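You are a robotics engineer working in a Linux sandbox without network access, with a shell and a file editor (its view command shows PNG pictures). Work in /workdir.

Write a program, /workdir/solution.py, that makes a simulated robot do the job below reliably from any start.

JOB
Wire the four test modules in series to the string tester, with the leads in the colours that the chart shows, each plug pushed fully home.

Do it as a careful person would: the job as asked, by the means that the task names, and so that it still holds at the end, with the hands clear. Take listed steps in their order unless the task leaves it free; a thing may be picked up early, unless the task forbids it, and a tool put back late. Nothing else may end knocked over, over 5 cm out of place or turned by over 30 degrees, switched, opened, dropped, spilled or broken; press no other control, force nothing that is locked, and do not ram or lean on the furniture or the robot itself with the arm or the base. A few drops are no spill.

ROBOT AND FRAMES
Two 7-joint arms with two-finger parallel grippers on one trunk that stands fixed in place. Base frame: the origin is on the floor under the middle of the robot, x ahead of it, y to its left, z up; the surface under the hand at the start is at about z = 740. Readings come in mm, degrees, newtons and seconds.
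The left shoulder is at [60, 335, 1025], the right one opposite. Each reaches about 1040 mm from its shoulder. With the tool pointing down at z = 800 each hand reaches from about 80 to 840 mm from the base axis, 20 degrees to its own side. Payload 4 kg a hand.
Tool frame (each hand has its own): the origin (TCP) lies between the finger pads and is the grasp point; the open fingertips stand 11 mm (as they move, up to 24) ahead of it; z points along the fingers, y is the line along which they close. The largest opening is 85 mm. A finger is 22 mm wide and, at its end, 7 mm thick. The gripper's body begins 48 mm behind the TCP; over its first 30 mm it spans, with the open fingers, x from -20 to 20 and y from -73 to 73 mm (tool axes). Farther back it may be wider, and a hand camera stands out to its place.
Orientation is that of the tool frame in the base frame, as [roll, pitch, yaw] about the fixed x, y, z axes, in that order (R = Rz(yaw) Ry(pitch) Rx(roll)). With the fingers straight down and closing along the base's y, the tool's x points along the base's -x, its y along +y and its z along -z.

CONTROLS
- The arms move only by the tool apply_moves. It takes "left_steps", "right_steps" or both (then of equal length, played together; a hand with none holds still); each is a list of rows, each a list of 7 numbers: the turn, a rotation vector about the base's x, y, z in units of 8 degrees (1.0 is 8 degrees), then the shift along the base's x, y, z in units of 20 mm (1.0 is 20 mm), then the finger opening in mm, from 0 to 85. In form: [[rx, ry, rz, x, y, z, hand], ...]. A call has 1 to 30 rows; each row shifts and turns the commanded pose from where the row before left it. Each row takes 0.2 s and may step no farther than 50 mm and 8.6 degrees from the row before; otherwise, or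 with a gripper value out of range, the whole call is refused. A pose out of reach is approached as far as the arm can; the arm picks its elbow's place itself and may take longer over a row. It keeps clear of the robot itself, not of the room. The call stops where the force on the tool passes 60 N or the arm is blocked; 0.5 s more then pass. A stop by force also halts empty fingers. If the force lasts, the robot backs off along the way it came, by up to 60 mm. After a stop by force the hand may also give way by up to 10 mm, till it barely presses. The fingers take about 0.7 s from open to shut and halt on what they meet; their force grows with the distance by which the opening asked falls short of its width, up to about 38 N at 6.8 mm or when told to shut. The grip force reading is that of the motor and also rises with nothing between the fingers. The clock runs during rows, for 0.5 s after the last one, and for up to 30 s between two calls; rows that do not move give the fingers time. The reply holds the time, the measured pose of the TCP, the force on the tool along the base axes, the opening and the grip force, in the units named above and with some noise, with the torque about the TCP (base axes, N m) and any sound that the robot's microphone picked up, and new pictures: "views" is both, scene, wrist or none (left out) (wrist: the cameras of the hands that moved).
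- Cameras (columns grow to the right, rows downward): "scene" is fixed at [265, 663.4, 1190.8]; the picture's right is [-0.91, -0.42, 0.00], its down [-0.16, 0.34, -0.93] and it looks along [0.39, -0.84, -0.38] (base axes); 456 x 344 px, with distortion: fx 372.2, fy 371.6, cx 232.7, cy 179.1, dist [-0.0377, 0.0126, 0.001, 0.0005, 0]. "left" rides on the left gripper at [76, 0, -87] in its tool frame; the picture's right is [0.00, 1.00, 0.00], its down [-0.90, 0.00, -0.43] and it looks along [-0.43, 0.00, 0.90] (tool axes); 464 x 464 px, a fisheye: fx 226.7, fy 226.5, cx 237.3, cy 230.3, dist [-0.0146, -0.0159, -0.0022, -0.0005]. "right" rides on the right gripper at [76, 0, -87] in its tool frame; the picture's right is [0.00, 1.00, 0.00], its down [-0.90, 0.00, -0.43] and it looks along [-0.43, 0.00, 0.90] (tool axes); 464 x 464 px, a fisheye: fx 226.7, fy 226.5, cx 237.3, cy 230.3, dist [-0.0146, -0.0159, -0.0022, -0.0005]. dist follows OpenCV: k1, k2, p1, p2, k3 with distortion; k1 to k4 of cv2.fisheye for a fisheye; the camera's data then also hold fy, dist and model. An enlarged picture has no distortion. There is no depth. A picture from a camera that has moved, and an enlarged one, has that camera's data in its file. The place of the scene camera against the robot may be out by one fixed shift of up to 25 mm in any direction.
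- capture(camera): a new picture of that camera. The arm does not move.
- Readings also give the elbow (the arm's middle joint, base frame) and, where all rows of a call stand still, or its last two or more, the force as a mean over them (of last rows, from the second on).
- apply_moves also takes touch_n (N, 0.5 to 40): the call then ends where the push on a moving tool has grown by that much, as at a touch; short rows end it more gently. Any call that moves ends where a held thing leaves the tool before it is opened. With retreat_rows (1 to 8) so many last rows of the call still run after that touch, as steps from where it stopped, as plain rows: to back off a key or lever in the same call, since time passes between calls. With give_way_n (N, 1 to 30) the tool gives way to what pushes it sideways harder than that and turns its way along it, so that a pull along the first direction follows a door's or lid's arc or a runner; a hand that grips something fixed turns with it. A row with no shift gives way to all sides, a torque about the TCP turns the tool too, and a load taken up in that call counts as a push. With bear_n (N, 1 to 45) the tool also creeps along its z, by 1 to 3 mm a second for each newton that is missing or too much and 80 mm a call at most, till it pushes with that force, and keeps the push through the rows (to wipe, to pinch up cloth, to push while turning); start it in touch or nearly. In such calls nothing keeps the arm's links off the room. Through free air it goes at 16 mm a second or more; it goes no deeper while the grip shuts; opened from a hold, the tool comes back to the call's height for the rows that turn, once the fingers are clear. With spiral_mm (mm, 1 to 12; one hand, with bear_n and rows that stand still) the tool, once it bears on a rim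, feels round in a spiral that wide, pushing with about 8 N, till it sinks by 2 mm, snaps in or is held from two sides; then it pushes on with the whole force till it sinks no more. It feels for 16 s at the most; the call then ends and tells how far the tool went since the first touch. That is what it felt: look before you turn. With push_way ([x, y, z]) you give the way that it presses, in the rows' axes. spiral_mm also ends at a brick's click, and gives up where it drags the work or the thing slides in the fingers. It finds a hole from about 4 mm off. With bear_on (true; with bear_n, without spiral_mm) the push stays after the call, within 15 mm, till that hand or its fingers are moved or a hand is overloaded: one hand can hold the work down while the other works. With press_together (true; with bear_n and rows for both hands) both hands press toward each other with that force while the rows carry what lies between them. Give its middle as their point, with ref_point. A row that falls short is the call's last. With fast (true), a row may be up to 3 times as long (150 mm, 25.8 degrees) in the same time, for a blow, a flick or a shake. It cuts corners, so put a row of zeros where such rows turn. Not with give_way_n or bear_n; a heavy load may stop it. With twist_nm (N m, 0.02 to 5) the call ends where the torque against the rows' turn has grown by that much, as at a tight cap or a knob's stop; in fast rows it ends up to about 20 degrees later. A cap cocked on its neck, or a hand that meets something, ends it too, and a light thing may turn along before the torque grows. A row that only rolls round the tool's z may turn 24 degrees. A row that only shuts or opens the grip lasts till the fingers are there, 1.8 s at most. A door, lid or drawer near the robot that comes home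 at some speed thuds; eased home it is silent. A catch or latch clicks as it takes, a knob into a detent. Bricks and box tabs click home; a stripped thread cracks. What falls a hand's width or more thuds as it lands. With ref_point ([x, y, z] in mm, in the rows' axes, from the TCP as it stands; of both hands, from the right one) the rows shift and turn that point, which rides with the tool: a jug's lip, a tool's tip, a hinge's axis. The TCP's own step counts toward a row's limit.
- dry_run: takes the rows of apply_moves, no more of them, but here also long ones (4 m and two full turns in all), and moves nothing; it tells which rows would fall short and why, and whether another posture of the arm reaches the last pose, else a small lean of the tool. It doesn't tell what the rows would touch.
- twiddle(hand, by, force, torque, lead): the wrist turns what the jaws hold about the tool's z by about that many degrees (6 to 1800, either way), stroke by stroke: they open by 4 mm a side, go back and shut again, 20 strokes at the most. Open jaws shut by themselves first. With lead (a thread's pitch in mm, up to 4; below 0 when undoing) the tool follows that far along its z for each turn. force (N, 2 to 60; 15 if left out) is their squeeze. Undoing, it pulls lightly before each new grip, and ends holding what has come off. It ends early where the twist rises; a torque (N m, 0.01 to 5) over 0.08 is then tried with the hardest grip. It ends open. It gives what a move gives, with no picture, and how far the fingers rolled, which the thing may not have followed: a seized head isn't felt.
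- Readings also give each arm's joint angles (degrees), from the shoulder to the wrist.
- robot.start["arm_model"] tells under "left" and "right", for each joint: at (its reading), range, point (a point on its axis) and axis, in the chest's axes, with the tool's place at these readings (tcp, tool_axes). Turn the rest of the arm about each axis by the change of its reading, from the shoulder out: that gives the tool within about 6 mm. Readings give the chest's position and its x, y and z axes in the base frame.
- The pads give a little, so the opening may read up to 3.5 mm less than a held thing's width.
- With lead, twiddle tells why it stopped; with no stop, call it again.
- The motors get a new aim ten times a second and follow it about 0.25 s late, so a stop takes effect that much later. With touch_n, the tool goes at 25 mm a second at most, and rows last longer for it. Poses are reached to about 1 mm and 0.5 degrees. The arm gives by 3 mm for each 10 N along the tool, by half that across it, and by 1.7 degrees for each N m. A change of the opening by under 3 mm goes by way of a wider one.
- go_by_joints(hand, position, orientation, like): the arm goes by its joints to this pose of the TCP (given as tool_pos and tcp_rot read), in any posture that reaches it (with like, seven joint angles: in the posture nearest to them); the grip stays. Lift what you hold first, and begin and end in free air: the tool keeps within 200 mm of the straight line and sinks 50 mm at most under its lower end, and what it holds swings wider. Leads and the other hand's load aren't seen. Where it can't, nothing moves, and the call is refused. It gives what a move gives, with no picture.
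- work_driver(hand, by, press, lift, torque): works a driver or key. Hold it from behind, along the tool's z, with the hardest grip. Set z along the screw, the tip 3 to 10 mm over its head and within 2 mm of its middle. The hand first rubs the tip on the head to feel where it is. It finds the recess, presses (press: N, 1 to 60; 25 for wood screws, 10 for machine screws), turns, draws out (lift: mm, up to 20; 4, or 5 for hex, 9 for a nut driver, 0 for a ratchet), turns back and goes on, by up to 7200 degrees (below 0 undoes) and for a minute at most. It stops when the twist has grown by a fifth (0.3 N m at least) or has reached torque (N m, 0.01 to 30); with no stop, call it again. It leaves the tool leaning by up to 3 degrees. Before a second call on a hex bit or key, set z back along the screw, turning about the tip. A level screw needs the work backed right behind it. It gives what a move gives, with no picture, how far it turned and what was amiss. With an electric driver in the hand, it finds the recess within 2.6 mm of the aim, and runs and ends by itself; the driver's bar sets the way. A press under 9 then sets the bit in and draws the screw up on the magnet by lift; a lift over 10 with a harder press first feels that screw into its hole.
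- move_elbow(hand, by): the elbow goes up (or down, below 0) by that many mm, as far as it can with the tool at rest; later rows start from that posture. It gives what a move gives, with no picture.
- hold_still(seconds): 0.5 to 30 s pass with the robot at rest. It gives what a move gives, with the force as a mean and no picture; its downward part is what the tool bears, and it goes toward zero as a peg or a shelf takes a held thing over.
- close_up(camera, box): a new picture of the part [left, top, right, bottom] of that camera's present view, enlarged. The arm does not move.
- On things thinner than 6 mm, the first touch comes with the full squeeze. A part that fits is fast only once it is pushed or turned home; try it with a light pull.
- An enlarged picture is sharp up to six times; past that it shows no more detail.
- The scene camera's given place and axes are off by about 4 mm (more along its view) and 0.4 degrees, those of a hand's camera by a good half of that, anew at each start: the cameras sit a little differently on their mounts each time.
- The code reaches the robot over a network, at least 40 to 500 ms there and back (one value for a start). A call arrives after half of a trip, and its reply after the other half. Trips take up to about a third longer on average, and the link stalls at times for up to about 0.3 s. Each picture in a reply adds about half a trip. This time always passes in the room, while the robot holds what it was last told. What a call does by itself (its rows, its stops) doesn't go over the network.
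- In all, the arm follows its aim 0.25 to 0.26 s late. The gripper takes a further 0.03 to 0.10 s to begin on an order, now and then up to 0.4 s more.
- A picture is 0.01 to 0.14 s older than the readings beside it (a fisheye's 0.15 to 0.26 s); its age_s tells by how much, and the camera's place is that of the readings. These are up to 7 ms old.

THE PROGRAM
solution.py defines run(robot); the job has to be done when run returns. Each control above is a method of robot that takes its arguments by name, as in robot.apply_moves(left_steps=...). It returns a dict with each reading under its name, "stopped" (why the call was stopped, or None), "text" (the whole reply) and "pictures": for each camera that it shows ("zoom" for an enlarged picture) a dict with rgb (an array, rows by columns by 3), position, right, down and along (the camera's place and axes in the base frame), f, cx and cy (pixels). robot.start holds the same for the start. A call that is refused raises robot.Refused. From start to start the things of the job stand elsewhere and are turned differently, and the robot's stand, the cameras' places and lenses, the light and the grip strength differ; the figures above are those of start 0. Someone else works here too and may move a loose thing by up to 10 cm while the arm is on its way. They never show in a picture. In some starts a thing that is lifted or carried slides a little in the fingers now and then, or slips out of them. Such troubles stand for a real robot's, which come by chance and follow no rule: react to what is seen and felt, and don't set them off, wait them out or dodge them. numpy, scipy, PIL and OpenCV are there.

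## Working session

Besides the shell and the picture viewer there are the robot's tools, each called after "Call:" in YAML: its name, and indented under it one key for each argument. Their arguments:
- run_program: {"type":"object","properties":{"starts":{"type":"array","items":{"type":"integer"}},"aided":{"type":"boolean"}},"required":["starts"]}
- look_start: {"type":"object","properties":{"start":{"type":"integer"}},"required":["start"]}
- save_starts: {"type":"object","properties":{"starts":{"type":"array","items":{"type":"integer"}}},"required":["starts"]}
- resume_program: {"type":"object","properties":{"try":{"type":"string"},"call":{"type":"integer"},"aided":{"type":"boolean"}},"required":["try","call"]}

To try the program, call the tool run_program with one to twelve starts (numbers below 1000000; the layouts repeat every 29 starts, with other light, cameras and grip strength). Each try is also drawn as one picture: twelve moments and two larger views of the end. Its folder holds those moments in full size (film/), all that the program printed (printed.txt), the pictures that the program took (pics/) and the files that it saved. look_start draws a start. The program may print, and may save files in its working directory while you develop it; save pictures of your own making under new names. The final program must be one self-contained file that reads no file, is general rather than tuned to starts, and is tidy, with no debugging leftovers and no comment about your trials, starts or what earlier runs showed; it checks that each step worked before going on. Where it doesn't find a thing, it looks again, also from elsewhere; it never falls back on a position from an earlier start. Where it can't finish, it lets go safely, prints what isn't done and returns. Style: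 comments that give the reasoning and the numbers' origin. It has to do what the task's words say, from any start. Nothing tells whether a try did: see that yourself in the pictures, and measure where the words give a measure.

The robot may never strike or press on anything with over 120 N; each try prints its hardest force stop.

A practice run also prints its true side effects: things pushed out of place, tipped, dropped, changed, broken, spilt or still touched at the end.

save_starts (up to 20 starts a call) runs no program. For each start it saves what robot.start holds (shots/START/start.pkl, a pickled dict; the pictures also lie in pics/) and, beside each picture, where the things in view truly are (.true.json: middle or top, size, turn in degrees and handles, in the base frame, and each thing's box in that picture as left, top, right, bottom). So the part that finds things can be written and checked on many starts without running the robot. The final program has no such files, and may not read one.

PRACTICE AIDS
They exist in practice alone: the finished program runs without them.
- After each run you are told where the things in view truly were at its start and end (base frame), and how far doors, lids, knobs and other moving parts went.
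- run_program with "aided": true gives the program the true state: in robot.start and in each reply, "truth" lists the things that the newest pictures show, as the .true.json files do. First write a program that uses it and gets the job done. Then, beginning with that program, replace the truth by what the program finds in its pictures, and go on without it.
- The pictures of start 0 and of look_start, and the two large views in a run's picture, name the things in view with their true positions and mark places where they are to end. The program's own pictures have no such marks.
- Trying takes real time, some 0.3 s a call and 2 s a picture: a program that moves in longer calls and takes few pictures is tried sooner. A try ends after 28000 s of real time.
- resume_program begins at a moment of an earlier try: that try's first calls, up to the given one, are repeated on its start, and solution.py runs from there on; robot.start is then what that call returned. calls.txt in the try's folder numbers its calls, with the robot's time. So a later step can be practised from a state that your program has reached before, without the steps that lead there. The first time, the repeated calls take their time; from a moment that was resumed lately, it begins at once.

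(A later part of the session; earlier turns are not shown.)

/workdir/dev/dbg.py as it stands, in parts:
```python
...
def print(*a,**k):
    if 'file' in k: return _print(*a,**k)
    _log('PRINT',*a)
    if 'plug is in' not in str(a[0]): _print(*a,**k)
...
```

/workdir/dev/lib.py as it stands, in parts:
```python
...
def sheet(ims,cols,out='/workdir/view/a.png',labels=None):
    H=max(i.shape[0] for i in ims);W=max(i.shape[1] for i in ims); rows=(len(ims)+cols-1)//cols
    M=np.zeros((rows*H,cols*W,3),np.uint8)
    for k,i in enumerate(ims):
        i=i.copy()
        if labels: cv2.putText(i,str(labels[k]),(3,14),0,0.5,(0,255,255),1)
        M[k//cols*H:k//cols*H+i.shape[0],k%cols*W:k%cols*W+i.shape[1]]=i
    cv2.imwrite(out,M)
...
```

Call:
run_program:
  starts: [324,325,326,327,328,329,330,331,332,333,334,352]

```text
start 324: the program ran to its end; ended at 735 s after 295 calls; force stops 0; side effects: none; picture: runs/052_start324/film.png
truly, at the start (base frame, mm): black tester lead middle [502.0, 183.0, 743.0]; black banana plug middle [449.0, 317.0, 747.0], turned 53.0 degrees; black banana plug middle [490.0, 327.0, 747.0], turned 151.0 degrees; red tester lead middle [519.0, -118.0, 744.0]; red banana plug middle [495.0, -253.0, 747.0], turned 104.0 degrees; red banana plug middle [535.0, -265.0, 747.0], turned 136.0 degrees; blue link lead middle [589.0, 166.0, 743.0]; blue banana plug middle [544.0, 279.0, 747.0], turned 155.0 degrees; blue banana plug middle [585.0, 288.0, 747.0], turned 87.0 degrees; blue link lead middle [557.0, -123.0, 743.0]; blue banana plug middle [559.0, -1.0, 747.0], turned 132.0 degrees; blue banana plug middle [600.0, -9.0, 747.0], turned 98.0 degrees; blue link lead middle [633.0, -127.0, 743.0]; blue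 banana plug middle [590.0, -239.0, 747.0], turned 125.0 degrees; blue banana plug middle [630.0, -250.0, 747.0], turned 122.0 degrees; corner cap middle [517.0, -550.0, 747.0], turned 4.0 degrees
truly, at the end (base frame, mm): black tester lead middle [675.0, 121.0, 800.0]; black banana plug middle [698.0, 265.0, 790.0], turned 0.0 degrees; black banana plug middle [698.0, 20.0, 790.0], turned -1.0 degrees; red tester lead middle [681.0, -127.0, 805.0]; red banana plug middle [698.0, -275.0, 790.0], turned -180.0 degrees; red banana plug middle [698.0, -30.0, 790.0], turned 180.0 degrees; blue link lead middle [682.0, 216.0, 802.0]; blue banana plug middle [698.0, 315.0, 790.0], turned 64.0 degrees; blue banana plug middle [698.0, 175.0, 790.0], turned 87.0 degrees; blue link lead middle [690.0, -21.0, 816.0]; blue banana plug middle [698.0, 125.0, 790.0], turned 89.0 degrees; blue banana plug middle [698.0, -135.0, 790.0], turned -2.0 degrees; blue link lead middle [690.0, -221.0, 805.0]; blue banana plug middle [698.0, -325.0, 790.0], turned 93.0 degrees; blue banana plug middle [698.0, -185.0, 789.0], turned 179.0 degrees; corner cap middle [517.0, -550.0, 747.0], turned 4.0 degrees

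start 325: the program ran to its end; ended at 797 s after 353 calls; force stops 0; side effects: none; picture: runs/052_start325/film.png
truly, at the start (base frame, mm): black tester lead middle [545.0, -5.0, 743.0]; black banana plug middle [543.0, 139.0, 747.0], turned 32.0 degrees; black banana plug middle [585.0, 133.0, 747.0], turned 130.0 degrees; red tester lead middle [552.0, -314.0, 743.0]; red banana plug middle [513.0, -448.0, 747.0], turned 113.0 degrees; red banana plug middle [554.0, -461.0, 747.0], turned 111.0 degrees; blue link lead middle [678.0, 81.0, 743.0]; blue banana plug middle [635.0, 194.0, 747.0], turned 162.0 degrees; blue banana plug middle [676.0, 204.0, 747.0], turned 60.0 degrees; blue link lead middle [670.0, -177.0, 765.0]; blue banana plug middle [641.0, -89.0, 747.0], turned -164.0 degrees; blue banana plug middle [679.0, -72.0, 747.0], turned -170.0 degrees; blue link lead middle [619.0, -216.0, 744.0]; blue banana plug middle [590.0, -334.0, 747.0], turned 155.0 degrees; blue banana plug middle [632.0, -338.0, 747.0], turned 146.0 degrees; corner cap middle [567.0, -650.0, 747.0], turned 4.0 degrees
truly, at the end (base frame, mm): black tester lead middle [730.0, 17.0, 801.0]; black banana plug middle [748.0, 165.0, 790.0], turned 2.0 degrees; black banana plug middle [748.0, -80.0, 790.0], turned -1.0 degrees; red tester lead middle [725.0, -218.0, 799.0]; red banana plug middle [748.0, -375.0, 790.0], turned -180.0 degrees; red banana plug middle [748.0, -130.0, 790.0], turned 180.0 degrees; blue link lead middle [739.0, 116.0, 800.0]; blue banana plug middle [748.0, 75.0, 790.0], turned 0.0 degrees; blue banana plug middle [748.0, 215.0, 790.0], turned -155.0 degrees; blue link lead middle [747.0, -143.0, 829.0]; blue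 banana plug middle [748.0, -235.0, 790.0], turned -1.0 degrees; blue banana plug middle [748.0, 25.0, 790.0], turned -157.0 degrees; blue link lead middle [732.0, -319.0, 795.0]; blue banana plug middle [748.0, -425.0, 790.0], turned 114.0 degrees; blue banana plug middle [748.0, -284.0, 790.0], turned 92.0 degrees; corner cap middle [567.0, -650.0, 747.0], turned 4.0 degrees

start 326: the program ran to its end; ended at 629 s after 300 calls; force stops 0; side effects: none; picture: runs/052_start326/film.png
truly, at the start (base frame, mm): black tester lead middle [454.0, 41.0, 733.0]; black banana plug middle [503.0, 175.0, 748.0], turned -28.0 degrees; black banana plug middle [540.0, 155.0, 748.0], turned -28.0 degrees; red tester lead middle [471.0, -152.0, 741.0]; red banana plug middle [501.0, -294.0, 747.0], turned -169.0 degrees; red banana plug middle [540.0, -279.0, 747.0], turned -169.0 degrees; blue link lead middle [684.0, 178.0, 743.0]; blue banana plug middle [634.0, 285.0, 747.0], turned 165.0 degrees; blue banana plug middle [673.0, 301.0, 747.0], turned 152.0 degrees; blue link lead middle [656.0, -184.0, 743.0]; blue banana plug middle [589.0, -81.0, 747.0], turned 165.0 degrees; blue banana plug middle [628.0, -65.0, 747.0], turned 157.0 degrees; blue link lead middle [673.0, -275.0, 744.0]; blue banana plug middle [612.0, -376.0, 747.0], turned 101.0 degrees; blue banana plug middle [649.0, -395.0, 747.0], turned 14.0 degrees
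truly, at the end (base frame, mm): black tester lead middle [729.0, 70.0, 800.0]; black banana plug middle [748.0, 215.0, 790.0], turned 2.0 degrees; black banana plug middle [748.0, -30.0, 790.0], turned 5.0 degrees; red tester lead middle [725.0, -178.0, 803.0]; red banana plug middle [748.0, -325.0, 790.0], turned 178.0 degrees; red banana plug middle [748.0, -80.0, 790.0], turned -179.0 degrees; blue link lead middle [735.0, 163.0, 802.0]; blue banana plug middle [748.0, 265.0, 790.0], turned 89.0 degrees; blue banana plug middle [748.0, 125.0, 790.0], turned -1.0 degrees; blue link lead middle [740.0, -71.0, 816.0]; blue banana plug middle [748.0, 75.0, 790.0], turned 89.0 degrees; blue banana plug middle [748.0, -185.0, 790.0], turned -2.0 degrees; blue link lead middle [730.0, -271.0, 801.0]; blue banana plug middle [748.0, -375.0, 790.0], turned 157.0 degrees; blue banana plug middle [748.0, -235.0, 790.0], turned 91.0 degrees; corner cap middle [567.0, -600.0, 747.0], turned 4.0 degrees

start 327: the program ran to its end; ended at 689 s after 321 calls; force stops 0; side effects: none; picture: runs/052_start327/film.png
truly, at the start (base frame, mm): black tester lead middle [550.0, 217.0, 744.0]; black banana plug middle [474.0, 338.0, 747.0], turned -161.0 degrees; black banana plug middle [511.0, 356.0, 747.0], turned -165.0 degrees; red tester lead middle [553.0, 18.0, 744.0]; red banana plug middle [487.0, -110.0, 747.0], turned 153.0 degrees; red banana plug middle [526.0, -124.0, 747.0], turned 160.0 degrees; blue link lead middle [589.0, 275.0, 745.0]; blue banana plug middle [577.0, 388.0, 747.0], turned 130.0 degrees; blue banana plug middle [617.0, 377.0, 747.0], turned 7.0 degrees; blue link lead middle [620.0, 71.0, 745.0]; blue banana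 plug middle [561.0, 174.0, 748.0], turned -69.0 degrees; blue banana plug middle [600.0, 193.0, 747.0], turned 164.0 degrees; blue link lead middle [434.0, -158.0, 743.0]; blue banana plug middle [492.0, -265.0, 747.0], turned -164.0 degrees; blue banana plug middle [525.0, -239.0, 747.0], turned -162.0 degrees
truly, at the end (base frame, mm): black tester lead middle [695.0, 183.0, 812.0]; black banana plug middle [698.0, 120.0, 790.0], turned -1.0 degrees; black banana plug middle [698.0, 365.0, 790.0], turned -66.0 degrees; red tester lead middle [667.0, -20.0, 791.0]; red banana plug middle [698.0, -175.0, 790.0], turned 178.0 degrees; red banana plug middle [698.0, 70.0, 790.0], turned 179.0 degrees; blue link lead middle [720.0, 339.0, 837.0]; blue banana plug middle [698.0, 415.0, 790.0], turned 0.0 degrees; blue banana plug middle [698.0, 275.0, 790.0], turned 0.0 degrees; blue link lead middle [690.0, 99.0, 815.0]; blue banana plug middle [698.0, 225.0, 790.0], turned 22.0 degrees; blue banana plug middle [698.0, -35.0, 790.0], turned 1.0 degrees; blue link lead middle [682.0, -122.0, 804.0]; blue banana plug middle [698.0, -225.0, 790.0], turned 93.0 degrees; blue banana plug middle [698.0, -85.0, 790.0], turned -180.0 degrees; corner cap middle [517.0, -450.0, 747.0], turned 4.0 degrees

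start 328: the program ran to its end; ended at 952 s after 382 calls; force stops 0; side effects: none; picture: runs/052_start328/film.png
truly, at the start (base frame, mm): black tester lead middle [473.0, 140.0, 743.0]; black banana plug middle [540.0, 268.0, 747.0], turned -22.0 degrees; black banana plug middle [572.0, 244.0, 747.0], turned -25.0 degrees; red tester lead middle [503.0, -20.0, 743.0]; red banana plug middle [554.0, -155.0, 747.0], turned -176.0 degrees; red banana plug middle [591.0, -135.0, 747.0], turned -177.0 degrees; blue link lead middle [528.0, 247.0, 744.0]; blue banana plug middle [566.0, 362.0, 747.0], turned 134.0 degrees; blue banana plug middle [603.0, 344.0, 747.0], turned 135.0 degrees; blue link lead middle [652.0, -40.0, 743.0]; blue banana plug middle [592.0, 64.0, 747.0], turned 55.0 degrees; blue banana plug middle [633.0, 58.0, 747.0], turned 25.0 degrees; blue link lead middle [658.0, -180.0, 743.0]; blue banana plug middle [636.0, -294.0, 747.0], turned 170.0 degrees; blue banana plug middle [672.0, -272.0, 747.0], turned -170.0 degrees; corner cap middle [567.0, -500.0, 747.0], turned 4.0 degrees
truly, at the end (base frame, mm): black tester lead middle [758.0, 218.0, 807.0]; black banana plug middle [748.0, 315.0, 790.0], turned -93.0 degrees; black banana plug middle [748.0, 70.0, 790.0], turned 1.0 degrees; red tester lead middle [736.0, -72.0, 805.0]; red banana plug middle [748.0, -225.0, 790.0], turned 180.0 degrees; red banana plug middle [748.0, 20.0, 790.0], turned -178.0 degrees; blue link lead middle [738.0, 262.0, 805.0]; blue banana plug middle [748.0, 365.0, 790.0], turned 89.0 degrees; blue banana plug middle [748.0, 225.0, 790.0], turned 1.0 degrees; blue link lead middle [753.0, 41.0, 825.0]; blue banana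 plug middle [748.0, 175.0, 790.0], turned 1.0 degrees; blue banana plug middle [748.0, -85.0, 790.0], turned 0.0 degrees; blue link lead middle [739.0, -199.0, 812.0]; blue banana plug middle [748.0, -275.0, 790.0], turned 178.0 degrees; blue banana plug middle [748.0, -135.0, 790.0], turned 180.0 degrees; corner cap middle [567.0, -500.0, 747.0], turned 4.0 degrees
Trying again: the left hand was stopped: out of reach
Trying again: the plug does not sit well in the fingers

start 329: the program ran to its end; ended at 1519 s after 590 calls; force stops 0; side effects: none; picture: runs/052_start329/film.png
truly, at the start (base frame, mm): black tester lead middle [492.0, 124.0, 744.0]; black banana plug middle [501.0, 271.0, 747.0], turned -3.0 degrees; black banana plug middle [543.0, 255.0, 747.0], turned 1.0 degrees; red tester lead middle [552.0, 24.0, 746.0]; red banana plug middle [553.0, -119.0, 747.0], turned -61.0 degrees; red banana plug middle [606.0, -107.0, 747.0], turned 20.0 degrees; blue link lead middle [634.0, 303.0, 743.0]; blue banana plug middle [580.0, 413.0, 747.0], turned 159.0 degrees; blue banana plug middle [620.0, 425.0, 747.0], turned 91.0 degrees; blue link lead middle [620.0, -32.0, 748.0]; blue banana plug middle [634.0, 90.0, 747.0], turned 142.0 degrees; blue banana plug middle [674.0, 77.0, 747.0], turned 143.0 degrees; blue link lead middle [656.0, -133.0, 743.0]; blue banana plug middle [587.0, -230.0, 747.0], turned 114.0 degrees; blue banana plug middle [621.0, -252.0, 747.0], turned 27.0 degrees
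truly, at the end (base frame, mm): black tester lead middle [682.0, 203.0, 790.0]; black banana plug middle [748.0, 365.0, 790.0], turned 0.0 degrees; black banana plug middle [635.0, 101.0, 750.0], turned 12.0 degrees; red tester lead middle [701.0, -13.0, 794.0]; red banana plug middle [748.0, -175.0, 790.0], turned -173.0 degrees; red banana plug middle [748.0, 70.0, 790.0], turned -169.0 degrees; blue link lead middle [737.0, 319.0, 802.0]; blue banana plug middle [748.0, 415.0, 790.0], turned 86.0 degrees; blue banana plug middle [748.0, 275.0, 790.0], turned -179.0 degrees; blue link lead middle [723.0, 71.0, 803.0]; blue banana plug middle [748.0, 225.0, 790.0], turned 22.0 degrees; blue banana plug middle [748.0, -35.0, 790.0], turned -4.0 degrees; blue link lead middle [723.0, -139.0, 796.0]; blue banana plug middle [748.0, -225.0, 790.0], turned 74.0 degrees; blue banana plug middle [748.0, -85.0, 790.0], turned -178.0 degrees; corner cap middle [567.0, -450.0, 747.0], turned 4.0 degrees
Trying again: there is no room for the fingers
Trying again: the plug has slipped out
Trying again: the right hand was stopped: out of reach
Trying again: the plug is no longer where it was seen
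Trying again: there is no room for the fingers
Trying again: the plug is no longer where it was seen
Trying again: the plug is no longer where it was seen
Trying again: the fingers came down on something
Trying again: the plug is no longer where it was seen
Trying again: the plug is no longer where it was seen
Trying again: there is no room for the fingers
Trying again: there is no room for the fingers
Stopped, as trying again did not help.  Not done: black plug in tester -

start 330: the program ran to its end; ended at 639 s after 327 calls; force stops 0; side effects: none; picture: runs/052_start330/film.png
truly, at the start (base frame, mm): black tester lead middle [554.0, 89.0, 743.0]; black banana plug middle [522.0, 231.0, 747.0], turned 21.0 degrees; black banana plug middle [562.0, 232.0, 747.0], turned 16.0 degrees; red tester lead middle [545.0, -138.0, 743.0]; red banana plug middle [553.0, -282.0, 747.0], turned 146.0 degrees; red banana plug middle [594.0, -274.0, 747.0], turned 100.0 degrees; blue link lead middle [602.0, 144.0, 744.0]; blue banana plug middle [624.0, 266.0, 747.0], turned 153.0 degrees; blue banana plug middle [661.0, 249.0, 747.0], turned 143.0 degrees; blue link lead middle [666.0, -101.0, 743.0]; blue banana plug middle [625.0, 14.0, 747.0], turned 153.0 degrees; blue banana plug middle [666.0, 21.0, 747.0], turned 85.0 degrees; blue link lead middle [610.0, -251.0, 744.0]; blue banana plug middle [563.0, -362.0, 747.0], turned 117.0 degrees; blue banana plug middle [604.0, -372.0, 747.0], turned 116.0 degrees
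truly, at the end (base frame, mm): black tester lead middle [739.0, 144.0, 805.0]; black banana plug middle [748.0, 266.0, 790.0], turned -2.0 degrees; black banana plug middle [748.0, 20.0, 790.0], turned 3.0 degrees; red tester lead middle [740.0, -120.0, 801.0]; red banana plug middle [748.0, -30.0, 790.0], turned 180.0 degrees; red banana plug middle [748.0, -275.0, 790.0], turned 0.0 degrees; blue link lead middle [742.0, 210.0, 805.0]; blue banana plug middle [748.0, 315.0, 790.0], turned 87.0 degrees; blue banana plug middle [748.0, 175.0, 790.0], turned -2.0 degrees; blue link lead middle [757.0, -12.0, 807.0]; blue banana plug middle [748.0, 125.0, 790.0], turned 79.0 degrees; blue banana plug middle [748.0, -135.0, 790.0], turned 73.0 degrees; blue link lead middle [750.0, -220.0, 822.0]; blue banana plug middle [748.0, -325.0, 790.0], turned -177.0 degrees; blue banana plug middle [748.0, -185.0, 790.0], turned 178.0 degrees; corner cap middle [567.0, -550.0, 747.0], turned 4.0 degrees

start 331: the program ran to its end; ended at 843 s after 388 calls; force stops 0; side effects: none; picture: runs/052_start331/film.png
truly, at the start (base frame, mm): black tester lead middle [558.0, 146.0, 743.0]; black banana plug middle [488.0, 272.0, 747.0], turned 61.0 degrees; black banana plug middle [528.0, 287.0, 747.0], turned 71.0 degrees; red tester lead middle [522.0, -140.0, 743.0]; red banana plug middle [449.0, -268.0, 747.0], turned -117.0 degrees; red banana plug middle [501.0, -280.0, 747.0], turned 73.0 degrees; blue link lead middle [583.0, 95.0, 743.0]; blue banana plug middle [545.0, 209.0, 747.0], turned 43.0 degrees; blue banana plug middle [587.0, 214.0, 747.0], turned 32.0 degrees; blue link lead middle [595.0, -116.0, 743.0]; blue banana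 plug middle [588.0, 6.0, 747.0], turned 128.0 degrees; blue banana plug middle [629.0, 1.0, 747.0], turned 125.0 degrees; blue link lead middle [502.0, -242.0, 744.0]; blue banana plug middle [489.0, -362.0, 747.0], turned 171.0 degrees; blue banana plug middle [531.0, -361.0, 747.0], turned 173.0 degrees
truly, at the end (base frame, mm): black tester lead middle [691.0, 63.0, 806.0]; black banana plug middle [698.0, 215.0, 790.0], turned 26.0 degrees; black banana plug middle [698.0, -30.0, 790.0], turned 1.0 degrees; red tester lead middle [698.0, -182.0, 793.0]; red banana plug middle [698.0, -325.0, 790.0], turned -88.0 degrees; red banana plug middle [698.0, -80.0, 790.0], turned 180.0 degrees; blue link lead middle [701.0, 154.0, 818.0]; blue banana plug middle [698.0, 265.0, 790.0], turned 86.0 degrees; blue banana plug middle [698.0, 125.0, 789.0], turned 1.0 degrees; blue link lead middle [700.0, -70.0, 812.0]; blue banana plug middle [698.0, 75.0, 790.0], turned 2.0 degrees; blue banana plug middle [698.0, -185.0, 790.0], turned -1.0 degrees; blue link lead middle [695.0, -269.0, 818.0]; blue banana plug middle [698.0, -375.0, 789.0], turned -179.0 degrees; blue banana plug middle [698.0, -235.0, 790.0], turned -179.0 degrees; corner cap middle [517.0, -600.0, 747.0], turned 4.0 degrees
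Trying again: the fingers came down on something
Trying again: the fingers came down on something
Trying again: the fingers came down on something
Trying again: the fingers came down on something

start 332: the program ran to its end; ended at 754 s after 326 calls; force stops 0; side effects: none; picture: runs/052_start332/film.png
truly, at the start (base frame, mm): black tester lead middle [536.0, 215.0, 745.0]; black banana plug middle [471.0, 349.0, 747.0], turned -170.0 degrees; black banana plug middle [525.0, 355.0, 747.0], turned -111.0 degrees; red tester lead middle [469.0, -54.0, 743.0]; red banana plug middle [501.0, -195.0, 747.0], turned 161.0 degrees; red banana plug middle [540.0, -180.0, 747.0], turned 61.0 degrees; blue link lead middle [557.0, 262.0, 744.0]; blue banana plug middle [574.0, 383.0, 747.0], turned 156.0 degrees; blue banana plug middle [615.0, 369.0, 747.0], turned 145.0 degrees; blue link lead middle [573.0, -67.0, 743.0]; blue banana plug middle [544.0, 51.0, 747.0], turned 147.0 degrees; blue banana plug middle [586.0, 54.0, 747.0], turned 82.0 degrees; blue link lead middle [650.0, -163.0, 761.0]; blue banana plug middle [588.0, -258.0, 747.0], turned 137.0 degrees; blue banana plug middle [624.0, -280.0, 747.0], turned 125.0 degrees
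truly, at the end (base frame, mm): black tester lead middle [689.0, 187.0, 809.0]; black banana plug middle [698.0, 315.0, 790.0], turned -1.0 degrees; black banana plug middle [698.0, 70.0, 790.0], turned 0.0 degrees; red tester lead middle [678.0, -75.0, 803.0]; red banana plug middle [698.0, -225.0, 790.0], turned -180.0 degrees; red banana plug middle [698.0, 20.0, 790.0], turned -180.0 degrees; blue link lead middle [681.0, 261.0, 803.0]; blue banana plug middle [698.0, 365.0, 790.0], turned -156.0 degrees; blue banana plug middle [698.0, 225.0, 790.0], turned -179.0 degrees; blue link lead middle [697.0, 9.0, 834.0]; blue banana plug middle [698.0, 175.0, 790.0], turned 0.0 degrees; blue banana plug middle [698.0, -85.0, 790.0], turned -1.0 degrees; blue link lead middle [683.0, -169.0, 797.0]; blue banana plug middle [698.0, -275.0, 790.0], turned 177.0 degrees; blue banana plug middle [698.0, -134.0, 790.0], turned 90.0 degrees; corner cap middle [517.0, -500.0, 747.0], turned 4.0 degrees

start 333: the program ran to its end; ended at 649 s after 297 calls; force stops 0; side effects: none; picture: runs/052_start333/film.png
truly, at the start (base frame, mm): black tester lead middle [485.0, 39.0, 743.0]; black banana plug middle [499.0, 183.0, 747.0], turned 30.0 degrees; black banana plug middle [540.0, 172.0, 747.0], turned -103.0 degrees; red tester lead middle [431.0, -101.0, 742.0]; red banana plug middle [467.0, -241.0, 747.0], turned -165.0 degrees; red banana plug middle [510.0, -222.0, 747.0], turned -169.0 degrees; blue link lead middle [540.0, 189.0, 743.0]; blue banana plug middle [537.0, 312.0, 747.0], turned 117.0 degrees; blue banana plug middle [578.0, 305.0, 747.0], turned 125.0 degrees; blue link lead middle [606.0, -119.0, 743.0]; blue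 banana plug middle [586.0, 2.0, 747.0], turned 143.0 degrees; blue banana plug middle [628.0, 1.0, 747.0], turned 75.0 degrees; blue link lead middle [448.0, -227.0, 744.0]; blue banana plug middle [508.0, -332.0, 747.0], turned -156.0 degrees; blue banana plug middle [540.0, -308.0, 747.0], turned -150.0 degrees; corner cap middle [517.0, -550.0, 747.0], turned 4.0 degrees
truly, at the end (base frame, mm): black tester lead middle [679.0, 111.0, 795.0]; black banana plug middle [698.0, 265.0, 790.0], turned 6.0 degrees; black banana plug middle [698.0, 20.0, 790.0], turned 0.0 degrees; red tester lead middle [679.0, -137.0, 797.0]; red banana plug middle [698.0, -275.0, 790.0], turned -180.0 degrees; red banana plug middle [698.0, -30.0, 790.0], turned -152.0 degrees; blue link lead middle [684.0, 212.0, 803.0]; blue banana plug middle [698.0, 315.0, 789.0], turned 66.0 degrees; blue banana plug middle [698.0, 175.0, 790.0], turned 1.0 degrees; blue link lead middle [697.0, -23.0, 813.0]; blue banana plug middle [698.0, 125.0, 790.0], turned 25.0 degrees; blue banana plug middle [698.0, -135.0, 789.0], turned 1.0 degrees; blue link lead middle [678.0, -218.0, 806.0]; blue banana plug middle [698.0, -325.0, 789.0], turned 180.0 degrees; blue banana plug middle [698.0, -185.0, 789.0], turned 179.0 degrees; corner cap middle [517.0, -550.0, 747.0], turned 4.0 degrees
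Trying again: the plug does not sit well in the fingers

start 334: the program ran to its end; ended at 553 s after 263 calls; force stops 0; side effects: none; picture: runs/052_start334/film.png
truly, at the start (base frame, mm): black tester lead middle [559.0, 58.0, 743.0]; black banana plug middle [541.0, 201.0, 747.0], turned 39.0 degrees; black banana plug middle [583.0, 200.0, 747.0], turned 137.0 degrees; red tester lead middle [496.0, -146.0, 744.0]; red banana plug middle [527.0, -287.0, 747.0], turned -68.0 degrees; red banana plug middle [567.0, -273.0, 747.0], turned -69.0 degrees; blue link lead middle [624.0, 137.0, 743.0]; blue banana plug middle [617.0, 259.0, 747.0], turned 137.0 degrees; blue banana plug middle [658.0, 254.0, 747.0], turned 69.0 degrees; blue link lead middle [535.0, -191.0, 743.0]; blue banana plug middle [594.0, -84.0, 747.0], turned 105.0 degrees; blue banana plug middle [627.0, -110.0, 747.0], turned 93.0 degrees; blue link lead middle [579.0, -322.0, 743.0]; blue banana plug middle [498.0, -416.0, 747.0], turned 62.0 degrees; blue banana plug middle [538.0, -432.0, 747.0], turned 118.0 degrees
truly, at the end (base frame, mm): black tester lead middle [732.0, 10.0, 799.0]; black banana plug middle [748.0, 165.0, 790.0], turned 2.0 degrees; black banana plug middle [748.0, -80.0, 790.0], turned -1.0 degrees; red tester lead middle [732.0, -226.0, 804.0]; red banana plug middle [748.0, -375.0, 789.0], turned -180.0 degrees; red banana plug middle [748.0, -130.0, 790.0], turned -179.0 degrees; blue link lead middle [733.0, 115.0, 803.0]; blue banana plug middle [748.0, 215.0, 790.0], turned 69.0 degrees; blue banana plug middle [748.0, 75.0, 789.0], turned 1.0 degrees; blue link lead middle [741.0, -120.0, 820.0]; blue banana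 plug middle [748.0, 25.0, 790.0], turned 89.0 degrees; blue banana plug middle [748.0, -235.0, 790.0], turned 1.0 degrees; blue link lead middle [737.0, -322.0, 799.0]; blue banana plug middle [748.0, -425.0, 790.0], turned 91.0 degrees; blue banana plug middle [748.0, -285.0, 790.0], turned -178.0 degrees; corner cap middle [567.0, -650.0, 747.0], turned 4.0 degrees

start 352: the program ran to its end; ended at 829 s after 392 calls; force stops 0; side effects: none; picture: runs/052_start352/film.png
truly, at the start (base frame, mm): black tester lead middle [550.0, 148.0, 743.0]; black banana plug middle [461.0, 260.0, 747.0], turned 36.0 degrees; black banana plug middle [495.0, 282.0, 747.0], turned 42.0 degrees; red tester lead middle [525.0, -224.0, 743.0]; red banana plug middle [491.0, -365.0, 747.0], turned 127.0 degrees; red banana plug middle [533.0, -369.0, 747.0], turned 54.0 degrees; blue link lead middle [568.0, 123.0, 745.0]; blue banana plug middle [567.0, 246.0, 747.0], turned -91.0 degrees; blue banana plug middle [608.0, 238.0, 747.0], turned 28.0 degrees; blue link lead middle [600.0, -36.0, 743.0]; blue banana plug middle [597.0, 89.0, 747.0], turned 15.0 degrees; blue banana plug middle [638.0, 76.0, 747.0], turned 144.0 degrees; blue link lead middle [557.0, -203.0, 758.0]; blue banana plug middle [557.0, -321.0, 747.0], turned -178.0 degrees; blue banana plug middle [593.0, -318.0, 747.0], turned -157.0 degrees
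truly, at the end (base frame, mm): black tester lead middle [679.0, 130.0, 816.0]; black banana plug middle [698.0, 265.0, 790.0], turned 84.0 degrees; black banana plug middle [698.0, 20.0, 790.0], turned 8.0 degrees; red tester lead middle [685.0, -134.0, 804.0]; red banana plug middle [698.0, -275.0, 790.0], turned 178.0 degrees; red banana plug middle [698.0, -30.0, 789.0], turned -180.0 degrees; blue link lead middle [693.0, 183.0, 822.0]; blue banana plug middle [698.0, 315.0, 790.0], turned -7.0 degrees; blue banana plug middle [698.0, 175.0, 790.0], turned 162.0 degrees; blue link lead middle [685.0, 22.0, 817.0]; blue banana plug middle [698.0, 125.0, 790.0], turned -4.0 degrees; blue banana plug middle [698.0, -135.0, 790.0], turned -90.0 degrees; blue link lead middle [676.0, -224.0, 800.0]; blue banana plug middle [698.0, -185.0, 790.0], turned 93.0 degrees; blue banana plug middle [698.0, -325.0, 790.0], turned -64.0 degrees; corner cap middle [517.0, -550.0, 747.0], turned 4.0 degrees
Trying again: there is no room for the fingers
```

```bash
cd /workdir && md5sum solution.py dev/final_v8.py && ls runs/052_start329/pics | grep png | wc -l && awk '{printf "%s:%d:%s ", $1,$2,substr($4,1,2)} END{print ""}' runs/052_start329/calls.txt | cut -c1400-7500
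```

```text
d6fa7d58772633ef3ede009e4c27ab49  solution.py
d6fa7d58772633ef3ede009e4c27ab49  dev/final_v8.py
199
289:cl 143:291:ap 144:292:ap 145:293:ap 146:298:ap 147:299:ap 148:300:ap 149:301:cl 150:311:ap 151:311:ca 152:311:ca 153:312:cl 154:312:cl 155:312:cl 156:314:ap 157:318:go 158:323:ap 159:323:cl 160:324:ap 161:325:ap 162:326:ap 163:329:ap 164:334:ap 165:334:cl 166:337:ap 167:338:ap 168:339:ap 169:345:ap 170:346:ap 171:347:ap 172:347:cl 173:358:ap 174:359:ap 175:360:ca 176:360:ca 177:360:cl 178:361:cl 179:362:cl 180:364:ap 181:367:ap 182:367:cl 183:368:ap 184:382:ap 185:384:ap 186:386:ap 187:386:ca 188:386:ca 189:387:cl 190:390:ap 191:401:go 192:413:ap 193:415:ap 194:416:ap 195:417:ap 196:418:ap 197:419:ap 198:422:ap 199:423:ap 200:425:ap 201:426:ap 202:428:ap 203:430:ap 204:432:ap 205:433:ap 206:436:ap 207:437:ap 208:439:ap 209:440:ap 210:443:ap 211:444:ap 212:446:ap 213:447:ap 214:460:ap 215:461:ap 216:463:ap 217:463:ca 218:463:ca 219:463:cl 220:466:ap 221:468:ap 222:468:cl 223:468:ca 224:470:ap 225:474:ap 226:485:go 227:488:ap 228:489:ap 229:491:ap 230:492:ap 231:498:ap 232:499:ap 233:500:ap 234:517:ap 235:519:ap 236:519:ca 237:519:ca 238:520:cl 239:521:cl 240:523:ap 241:527:go 242:530:ap 243:530:cl 244:531:ap 245:532:ap 246:533:ap 247:536:ap 248:543:ap 249:543:cl 250:545:ap 251:546:ap 252:547:ap 253:552:ap 254:553:ap 255:554:ap 256:555:cl 257:566:ap 258:568:ap 259:568:ca 260:568:ca 261:568:cl 262:569:cl 263:571:ap 264:580:go 265:583:ap 266:584:cl 267:585:ap 268:586:ap 269:587:ap 270:590:ap 271:595:ap 272:595:cl 273:597:ap 274:598:ap 275:602:ap 276:604:ap 277:607:ap 278:607:cl 279:609:cl 280:611:ap 281:612:ap 282:615:ap 283:618:ap 284:620:ap 285:621:cl 286:622:cl 287:625:ap 288:626:ap 289:627:ap 290:634:ap 291:635:ap 292:636:ap 293:636:cl 294:652:ap 295:654:ap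 296:654:ca 297:654:ca 298:655:cl 299:655:cl 300:666:go 301:679:ap 302:680:ap 303:682:ap 304:683:ap 305:686:ap 306:687:ap 307:690:ap 308:692:ap 309:694:ap 310:695:ap 311:698:ap 312:700:ap 313:702:ap 314:703:ap 315:705:ap 316:706:ap 317:708:ap 318:709:ap 319:712:ap 320:713:ap 321:715:ap 322:716:ap 323:729:ap 324:730:ap 325:731:ap 326:732:ca 327:732:ca 328:732:cl 329:733:cl 330:736:ap 331:738:go 332:740:ap 333:741:cl 334:742:ap 335:743:ap 336:744:ap 337:747:ap 338:758:ap 339:758:cl 340:760:ap 341:761:ap 342:775:ap 343:776:ap 344:778:ap 345:778:cl 346:802:ap 347:805:ap 348:805:cl 349:807:ap 350:807:cl 351:808:ap 352:809:cl 353:810:ap 354:812:ap 355:812:cl 356:813:ap 357:815:ap 358:815:cl 359:818:ap 360:821:ap 361:822:cl 362:823:ap 363:825:ap 364:825:cl 365:827:ap 366:827:cl 367:832:ap 368:847:ap 369:853:ap 370:854:ap 371:856:ap 372:858:ap 373:872:ap 374:874:ap 375:874:cl 376:875:ap 377:885:ap 378:886:ap 379:888:ap 380:888:ca 381:889:ca 382:889:cl 383:890:cl 384:891:cl 385:892:cl 386:894:cl 387:896:ap 388:898:ap 389:910:ap 390:911:ap 391:914:ap 392:940:ap 393:942:ap 394:965:ap 395:965:cl 396:967:ap 397:968:ap 398:969:ap 399:974:ap 400:975:ap 401:976:ap 402:976:cl 403:987:ap 404:989:ap 405:991:ap 406:991:ca 407:991:ca 408:992:cl 409:995:ap 410:996:ap 411:998:ap 412:999:ap 413:1011:ap 414:1013:ap 415:1013:ca 416:1013:ca 417:1014:cl 418:1015:cl 419:1018:ap 420:1021:ap 421:1021:cl 422:1021:ca 423:1024:ap 424:1026:ap 425:1028:ap 426:1028:ca 427:1028:ca 428:1028:cl 429:1030:cl 430:1030:cl 431:1032:ap 432:1036:ap 433:1036:cl 434:1039:ap 435:1048:ap 436:1050:ap 437:1052:ap 438:1052:ca 439:1052:ca 440:1053:cl 441:1056:ap 442:1058:ap 443:1059:cl 444:1059:ca 445:1061:ap 446:1065:ap 447:1065:ca 448:1065:ca 449:1065:cl 450:1067:cl 451:1070:ap 452:1072:ap 453:1073:cl 454:1073:ca 455:1075:ap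 456:1078:ap 457:1079:ap 458:1079:ca 459:1080:ca 460:1080:cl 461:1081:cl 462:1082:cl 463:1084:ap 464:1087:ap 465:1087:cl 466:1087:ca 467:1090:ap 468:1093:ap 469:1105:ap 470:1106:ap 471:1109:ap 472:1135:ap 473:1137:ap 474:1160:ap 475:1160:cl 476:1164:ap 477:1165:ap 478:1166:ap 479:1171:ap 480:1172:ap 481:1174:ap 482:1174:cl 483:1184:ap 484:1186:ap 485:1188:ap 486:1188:ca 487:1189:ca 488:1189:cl 489:1192:ap 490:1194:ap 491:1194:cl 492:1194:ca 493:1196:ap 494:1200:ap 495:1203:ap 496:1204:ap 497:1205:ap 498:1206:ap 499:1224:ap 500:1226:ap 501:1227:ca 502:1227:ca 503:1227:cl 504:1231:ap 505:1233:ap 506:1233:cl 507:1233:ca 508:1235:ap 509:1239:ap 510:1252:go 511:1255:ap 512:1256:ap 513:1258:ap 514:1259:ap 515:1265:ap 516:1267:ap 517:1269:ap 518:1282:ap 519:1284:ap 520:1285:ap 521:1285:ca 522:1285:ca 523:1286:cl 524:1287:cl 525:1287:cl 526:1289:ap 527:1294:ap 528:1294:cl 529:1296:ap 530:1309:ap 531:1310:ap 532:1313:ap 533:1313:ca 534:1313:ca 535:1313:cl 536:1315:cl 537:1315:cl 538:1317:ap 539:1321:go 540:1326:ap 541:1326:cl 542:1329:ap 543:1343:ap 544:1345:ap 545:1346:ca 546:1346:ca 547:1346:cl 548:1348:cl 549:1348:cl 550:1350:ap 551:1362:go 552:1365:ap 553:1365:cl 554:1368:ap 555:1382:ap 556:1384:ap 557:1386:ap 558:1386:ca 559:1386:ca 560:1386:cl 561:1388:cl 562:1388:cl 563:1390:ap 564:1400:go 565:1404:ap 566:1404:cl 567:1406:ap 568:1420:ap 569:1421:ap 570:1424:ap 571:1424:ca 572:1424:ca 573:1424:cl 574:1427:ap 575:1429:ap 576:1441:ap 577:1443:ap 578:1445:ap 579:1471:ap 580:1473:ap 581:1496:ap 582:1496:cl 583:1499:ap 584:1500:ap 585:1501:ap 586:1506:ap 587:1507:ap 588:1508:ap 589:1508:cl 590:1519:ap 
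```

View /workdir/runs/052_start329/film.png

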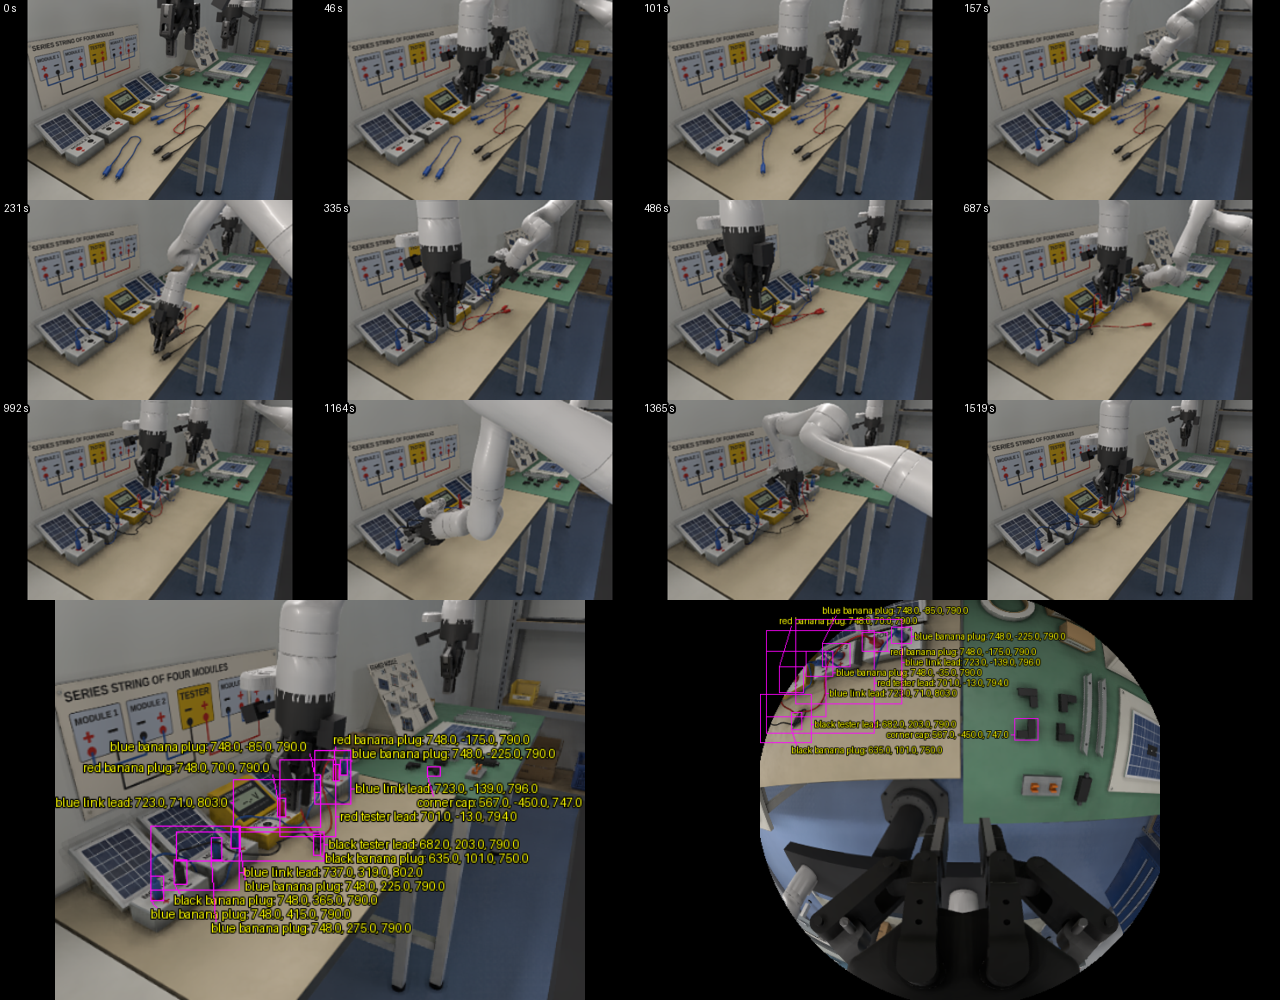

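```bash
cd /workdir/dev && python3 - <<'EOF'
from lib import *
run='052_start329'
fs=sorted(glob.glob(f'/workdir/runs/{run}/pics/*.png'))[3:]
calls=[l.split() for l in open(f'/workdir/runs/{run}/calls.txt')]
pc=[int(c[0]) for c in calls if c[3] in('capture','close_up')]
print(len(fs),len(pc))
sel=[(n,f) for n,f in zip(pc,fs) if 336<=n<=433]
print(len(sel))
sheet([cv2.resize(cv2.imread(f),(280,280),interpolation=cv2.INTER_AREA) for n,f in sel],7,labels=[str(n) for n,f in sel])
EOF
```

```text
196 196
35
```

View /workdir/view/a.png

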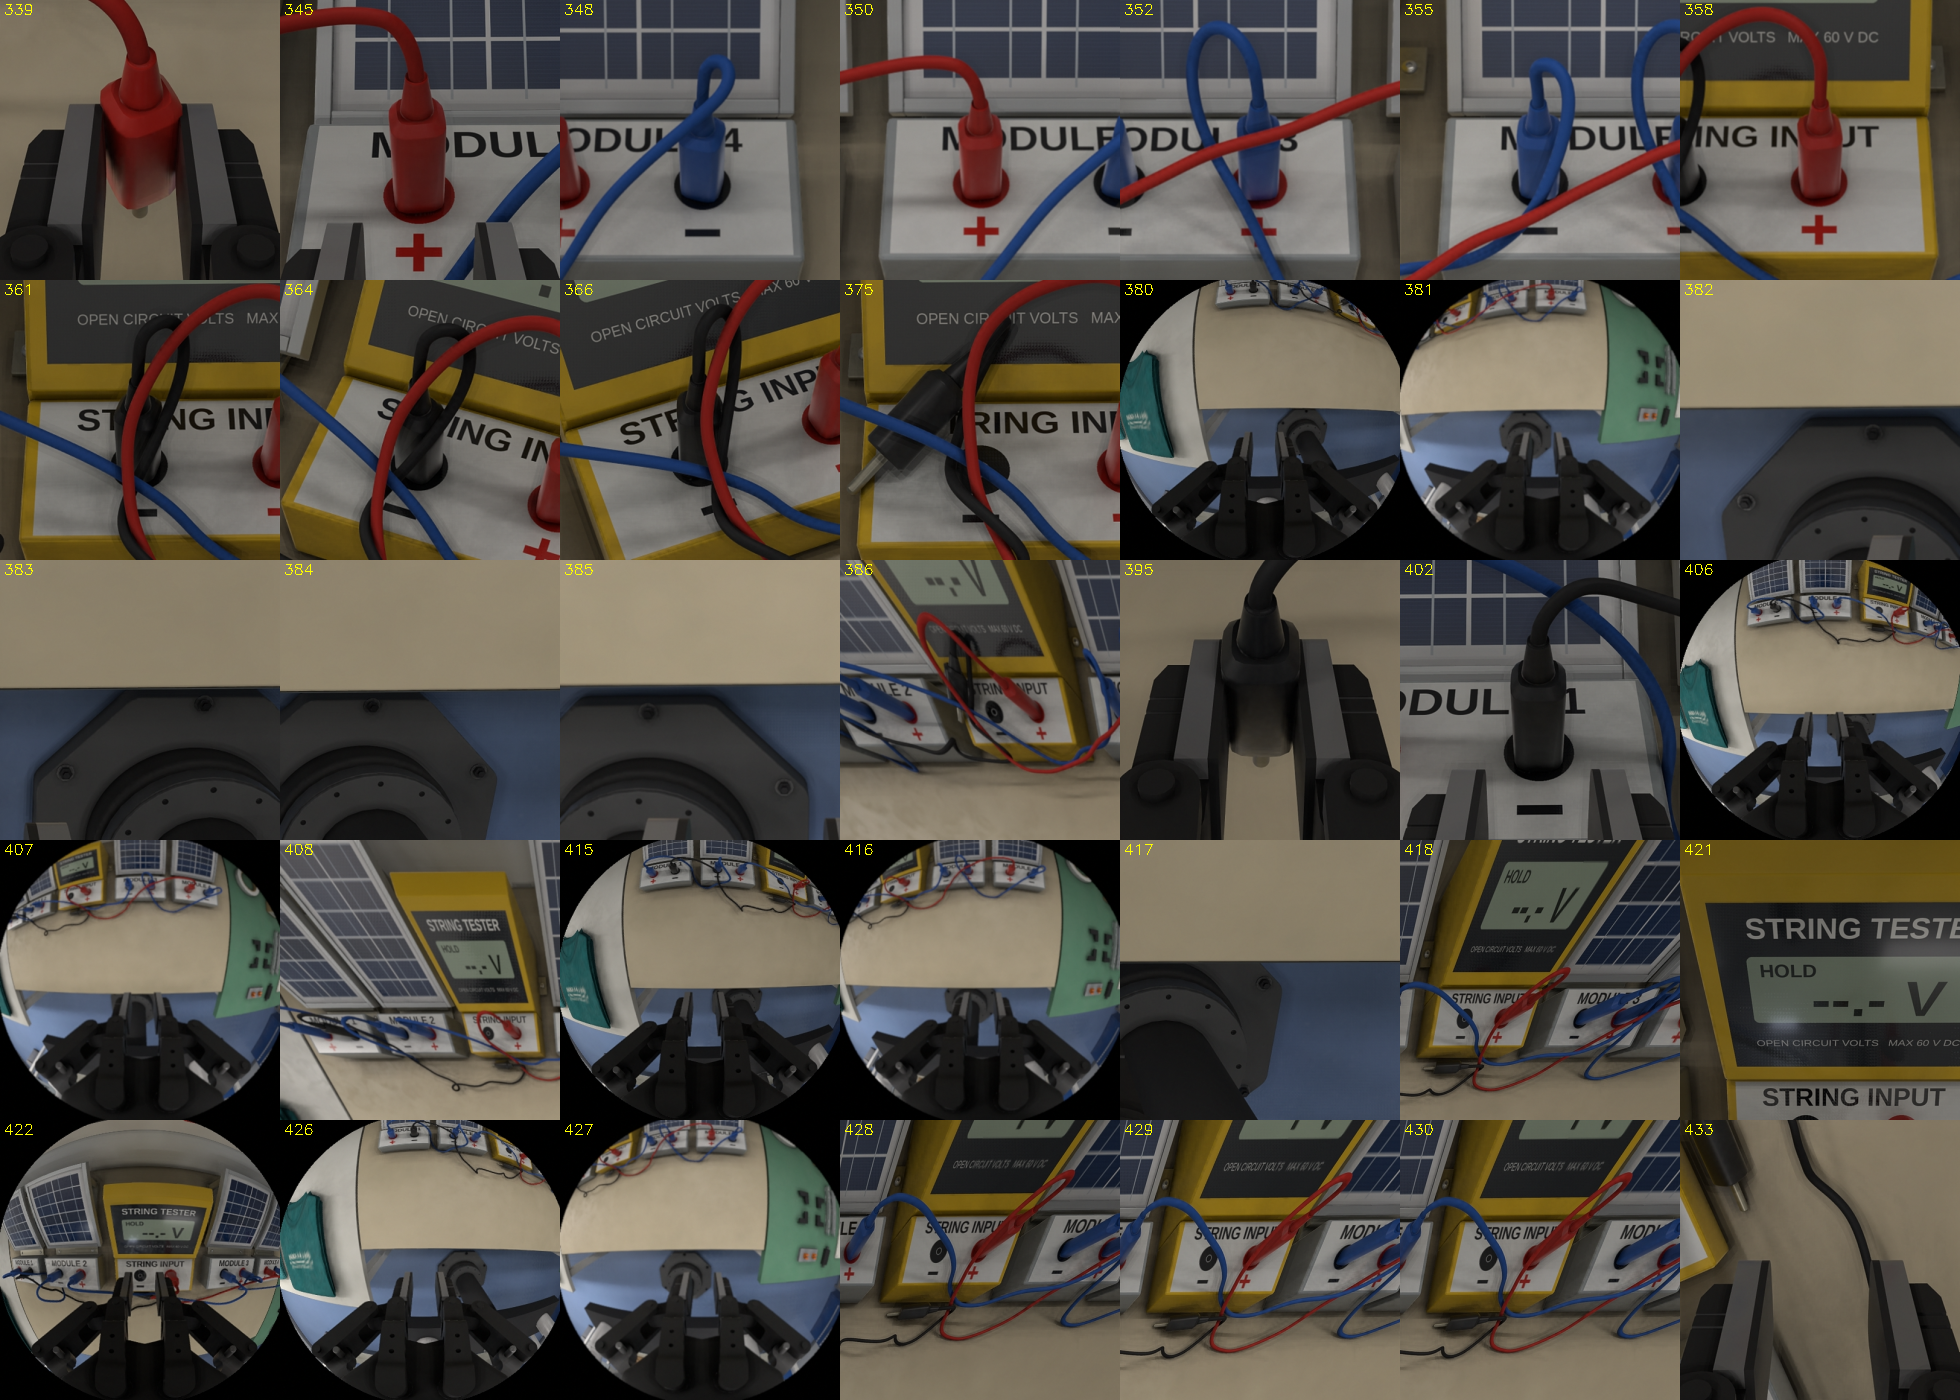

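```bash
cd /workdir && cat > solution.py <<'EOF'
def run(robot):
    print(robot.start["clock"] if "clock" in robot.start else "")
    for t in robot.capture(camera="left").get("truth", []):
        if "plug" in t["name"]:
            print(t["name"], t["centre"])
EOF
cat dev/lib.py | head -60; ls runs/052_start329/pics | head -30 | tr '\n' ' '; cat runs/052_start329/pics/$(ls runs/052_start329/pics | grep zoom.json | head -1)
```

```text
import sys,glob,json,pickle,re,os
sys.path.insert(0,'/workdir/dev')
for f in sorted(glob.glob('/workdir/src/[a-y]_*.py')): exec(compile(open(f).read(),f,'exec'))
from geo import load,truth,loadpic
np.set_printoptions(precision=2,suppress=True,linewidth=200)
def eye0(): return {'mount':np.zeros(6),'gain':np.ones(3)}
def draw(view,poses,sc=2,parts=('body','boot','pin')):
    im=cv2.resize(np.clip(view.rgb,0,255).astype(np.uint8)[:,:,::-1],None,fx=sc,fy=sc,interpolation=cv2.INTER_CUBIC)
    for pose in poses:
        pts,_=outline(view,pose,parts)
        for u,v in (view.project(pose.place(pts))+.5)*sc-.5: cv2.circle(im,(int(u*8),int(v*8)),9,(0,255,0),-1,cv2.LINE_AA,3)
    return im
NOM=Pose([76,0,-87],Rotation.from_rotvec(np.radians([-19.95,-19.95,88.43])).as_matrix())
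def cal(run):
    eyes,at,axes=pickle.load(open(f'/workdir/runs/{run}/cal.pkl','rb'))
    for e in eyes.values():
        e['mount']=NOM.nudged(e['mount']) if len(e['mount'])==6 else Pose(*e['mount'])
    return eyes,Pose(at,axes)
def pic(run,n,eyes=None):
    p=json.load(open(f'/workdir/runs/{run}/p{n:03d}.json')); p['rgb']=cv2.imread(f'/workdir/runs/{run}/p{n:03d}.png')[:,:,::-1]
    e=(eyes or cal(run)[0])[p['side']]
    tool=Pose(p['tool'][0],Rotation.from_euler('xyz',p['tool'][1],degrees=True).as_matrix())
    v=View(p,tool,e['mount'],e['gain']); v.truth=p['truth']; v.side=p['side']; v.n=n
    return v
def sheet(ims,cols,out='/workdir/view/a.png',labels=None):
    H=max(i.shape[0] for i in ims);W=max(i.shape[1] for i in ims); rows=(len(ims)+cols-1)//cols
    M=np.zeros((rows*H,cols*W,3),np.uint8)
    for k,i in enumerate(ims):
        i=i.copy()
        if labels: cv2.putText(i,str(labels[k]),(3,14),0,0.5,(0,255,255),1)
        M[k//cols*H:k//cols*H+i.shape[0],k%cols*W:k%cols*W+i.shape[1]]=i
    cv2.imwrite(out,M)
def logs(run,key):
    return [(int(l[1:4]),l) for l in open(f'/workdir/runs/{run}/dbg.txt') if key in l]

000_left.json 000_left.png 000_right.json 000_right.png 000_scene.json 000_scene.png 005_left.json 005_left.png 010_right.json 010_right.png 012_zoom.json 012_zoom.png 015_zoom.json 015_zoom.png 017_zoom.json 017_zoom.png 020_zoom.json 020_zoom.png 024_zoom.json 024_zoom.png 026_zoom.json 026_zoom.png 029_zoom.json 029_zoom.png 031_zoom.json 031_zoom.png 036_left.json 036_left.png 037_right.json 037_right.png {"position": [742.3, 246.9, 963.7], "right": [0.6427, -0.7662, -0.001], "down": [-0.7538, -0.6325, 0.1777], "along": [-0.1367, -0.1135, -0.984], "f": 775.1, "cx": 231.1, "cy": 419.3, "age_s": 0.181}
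```

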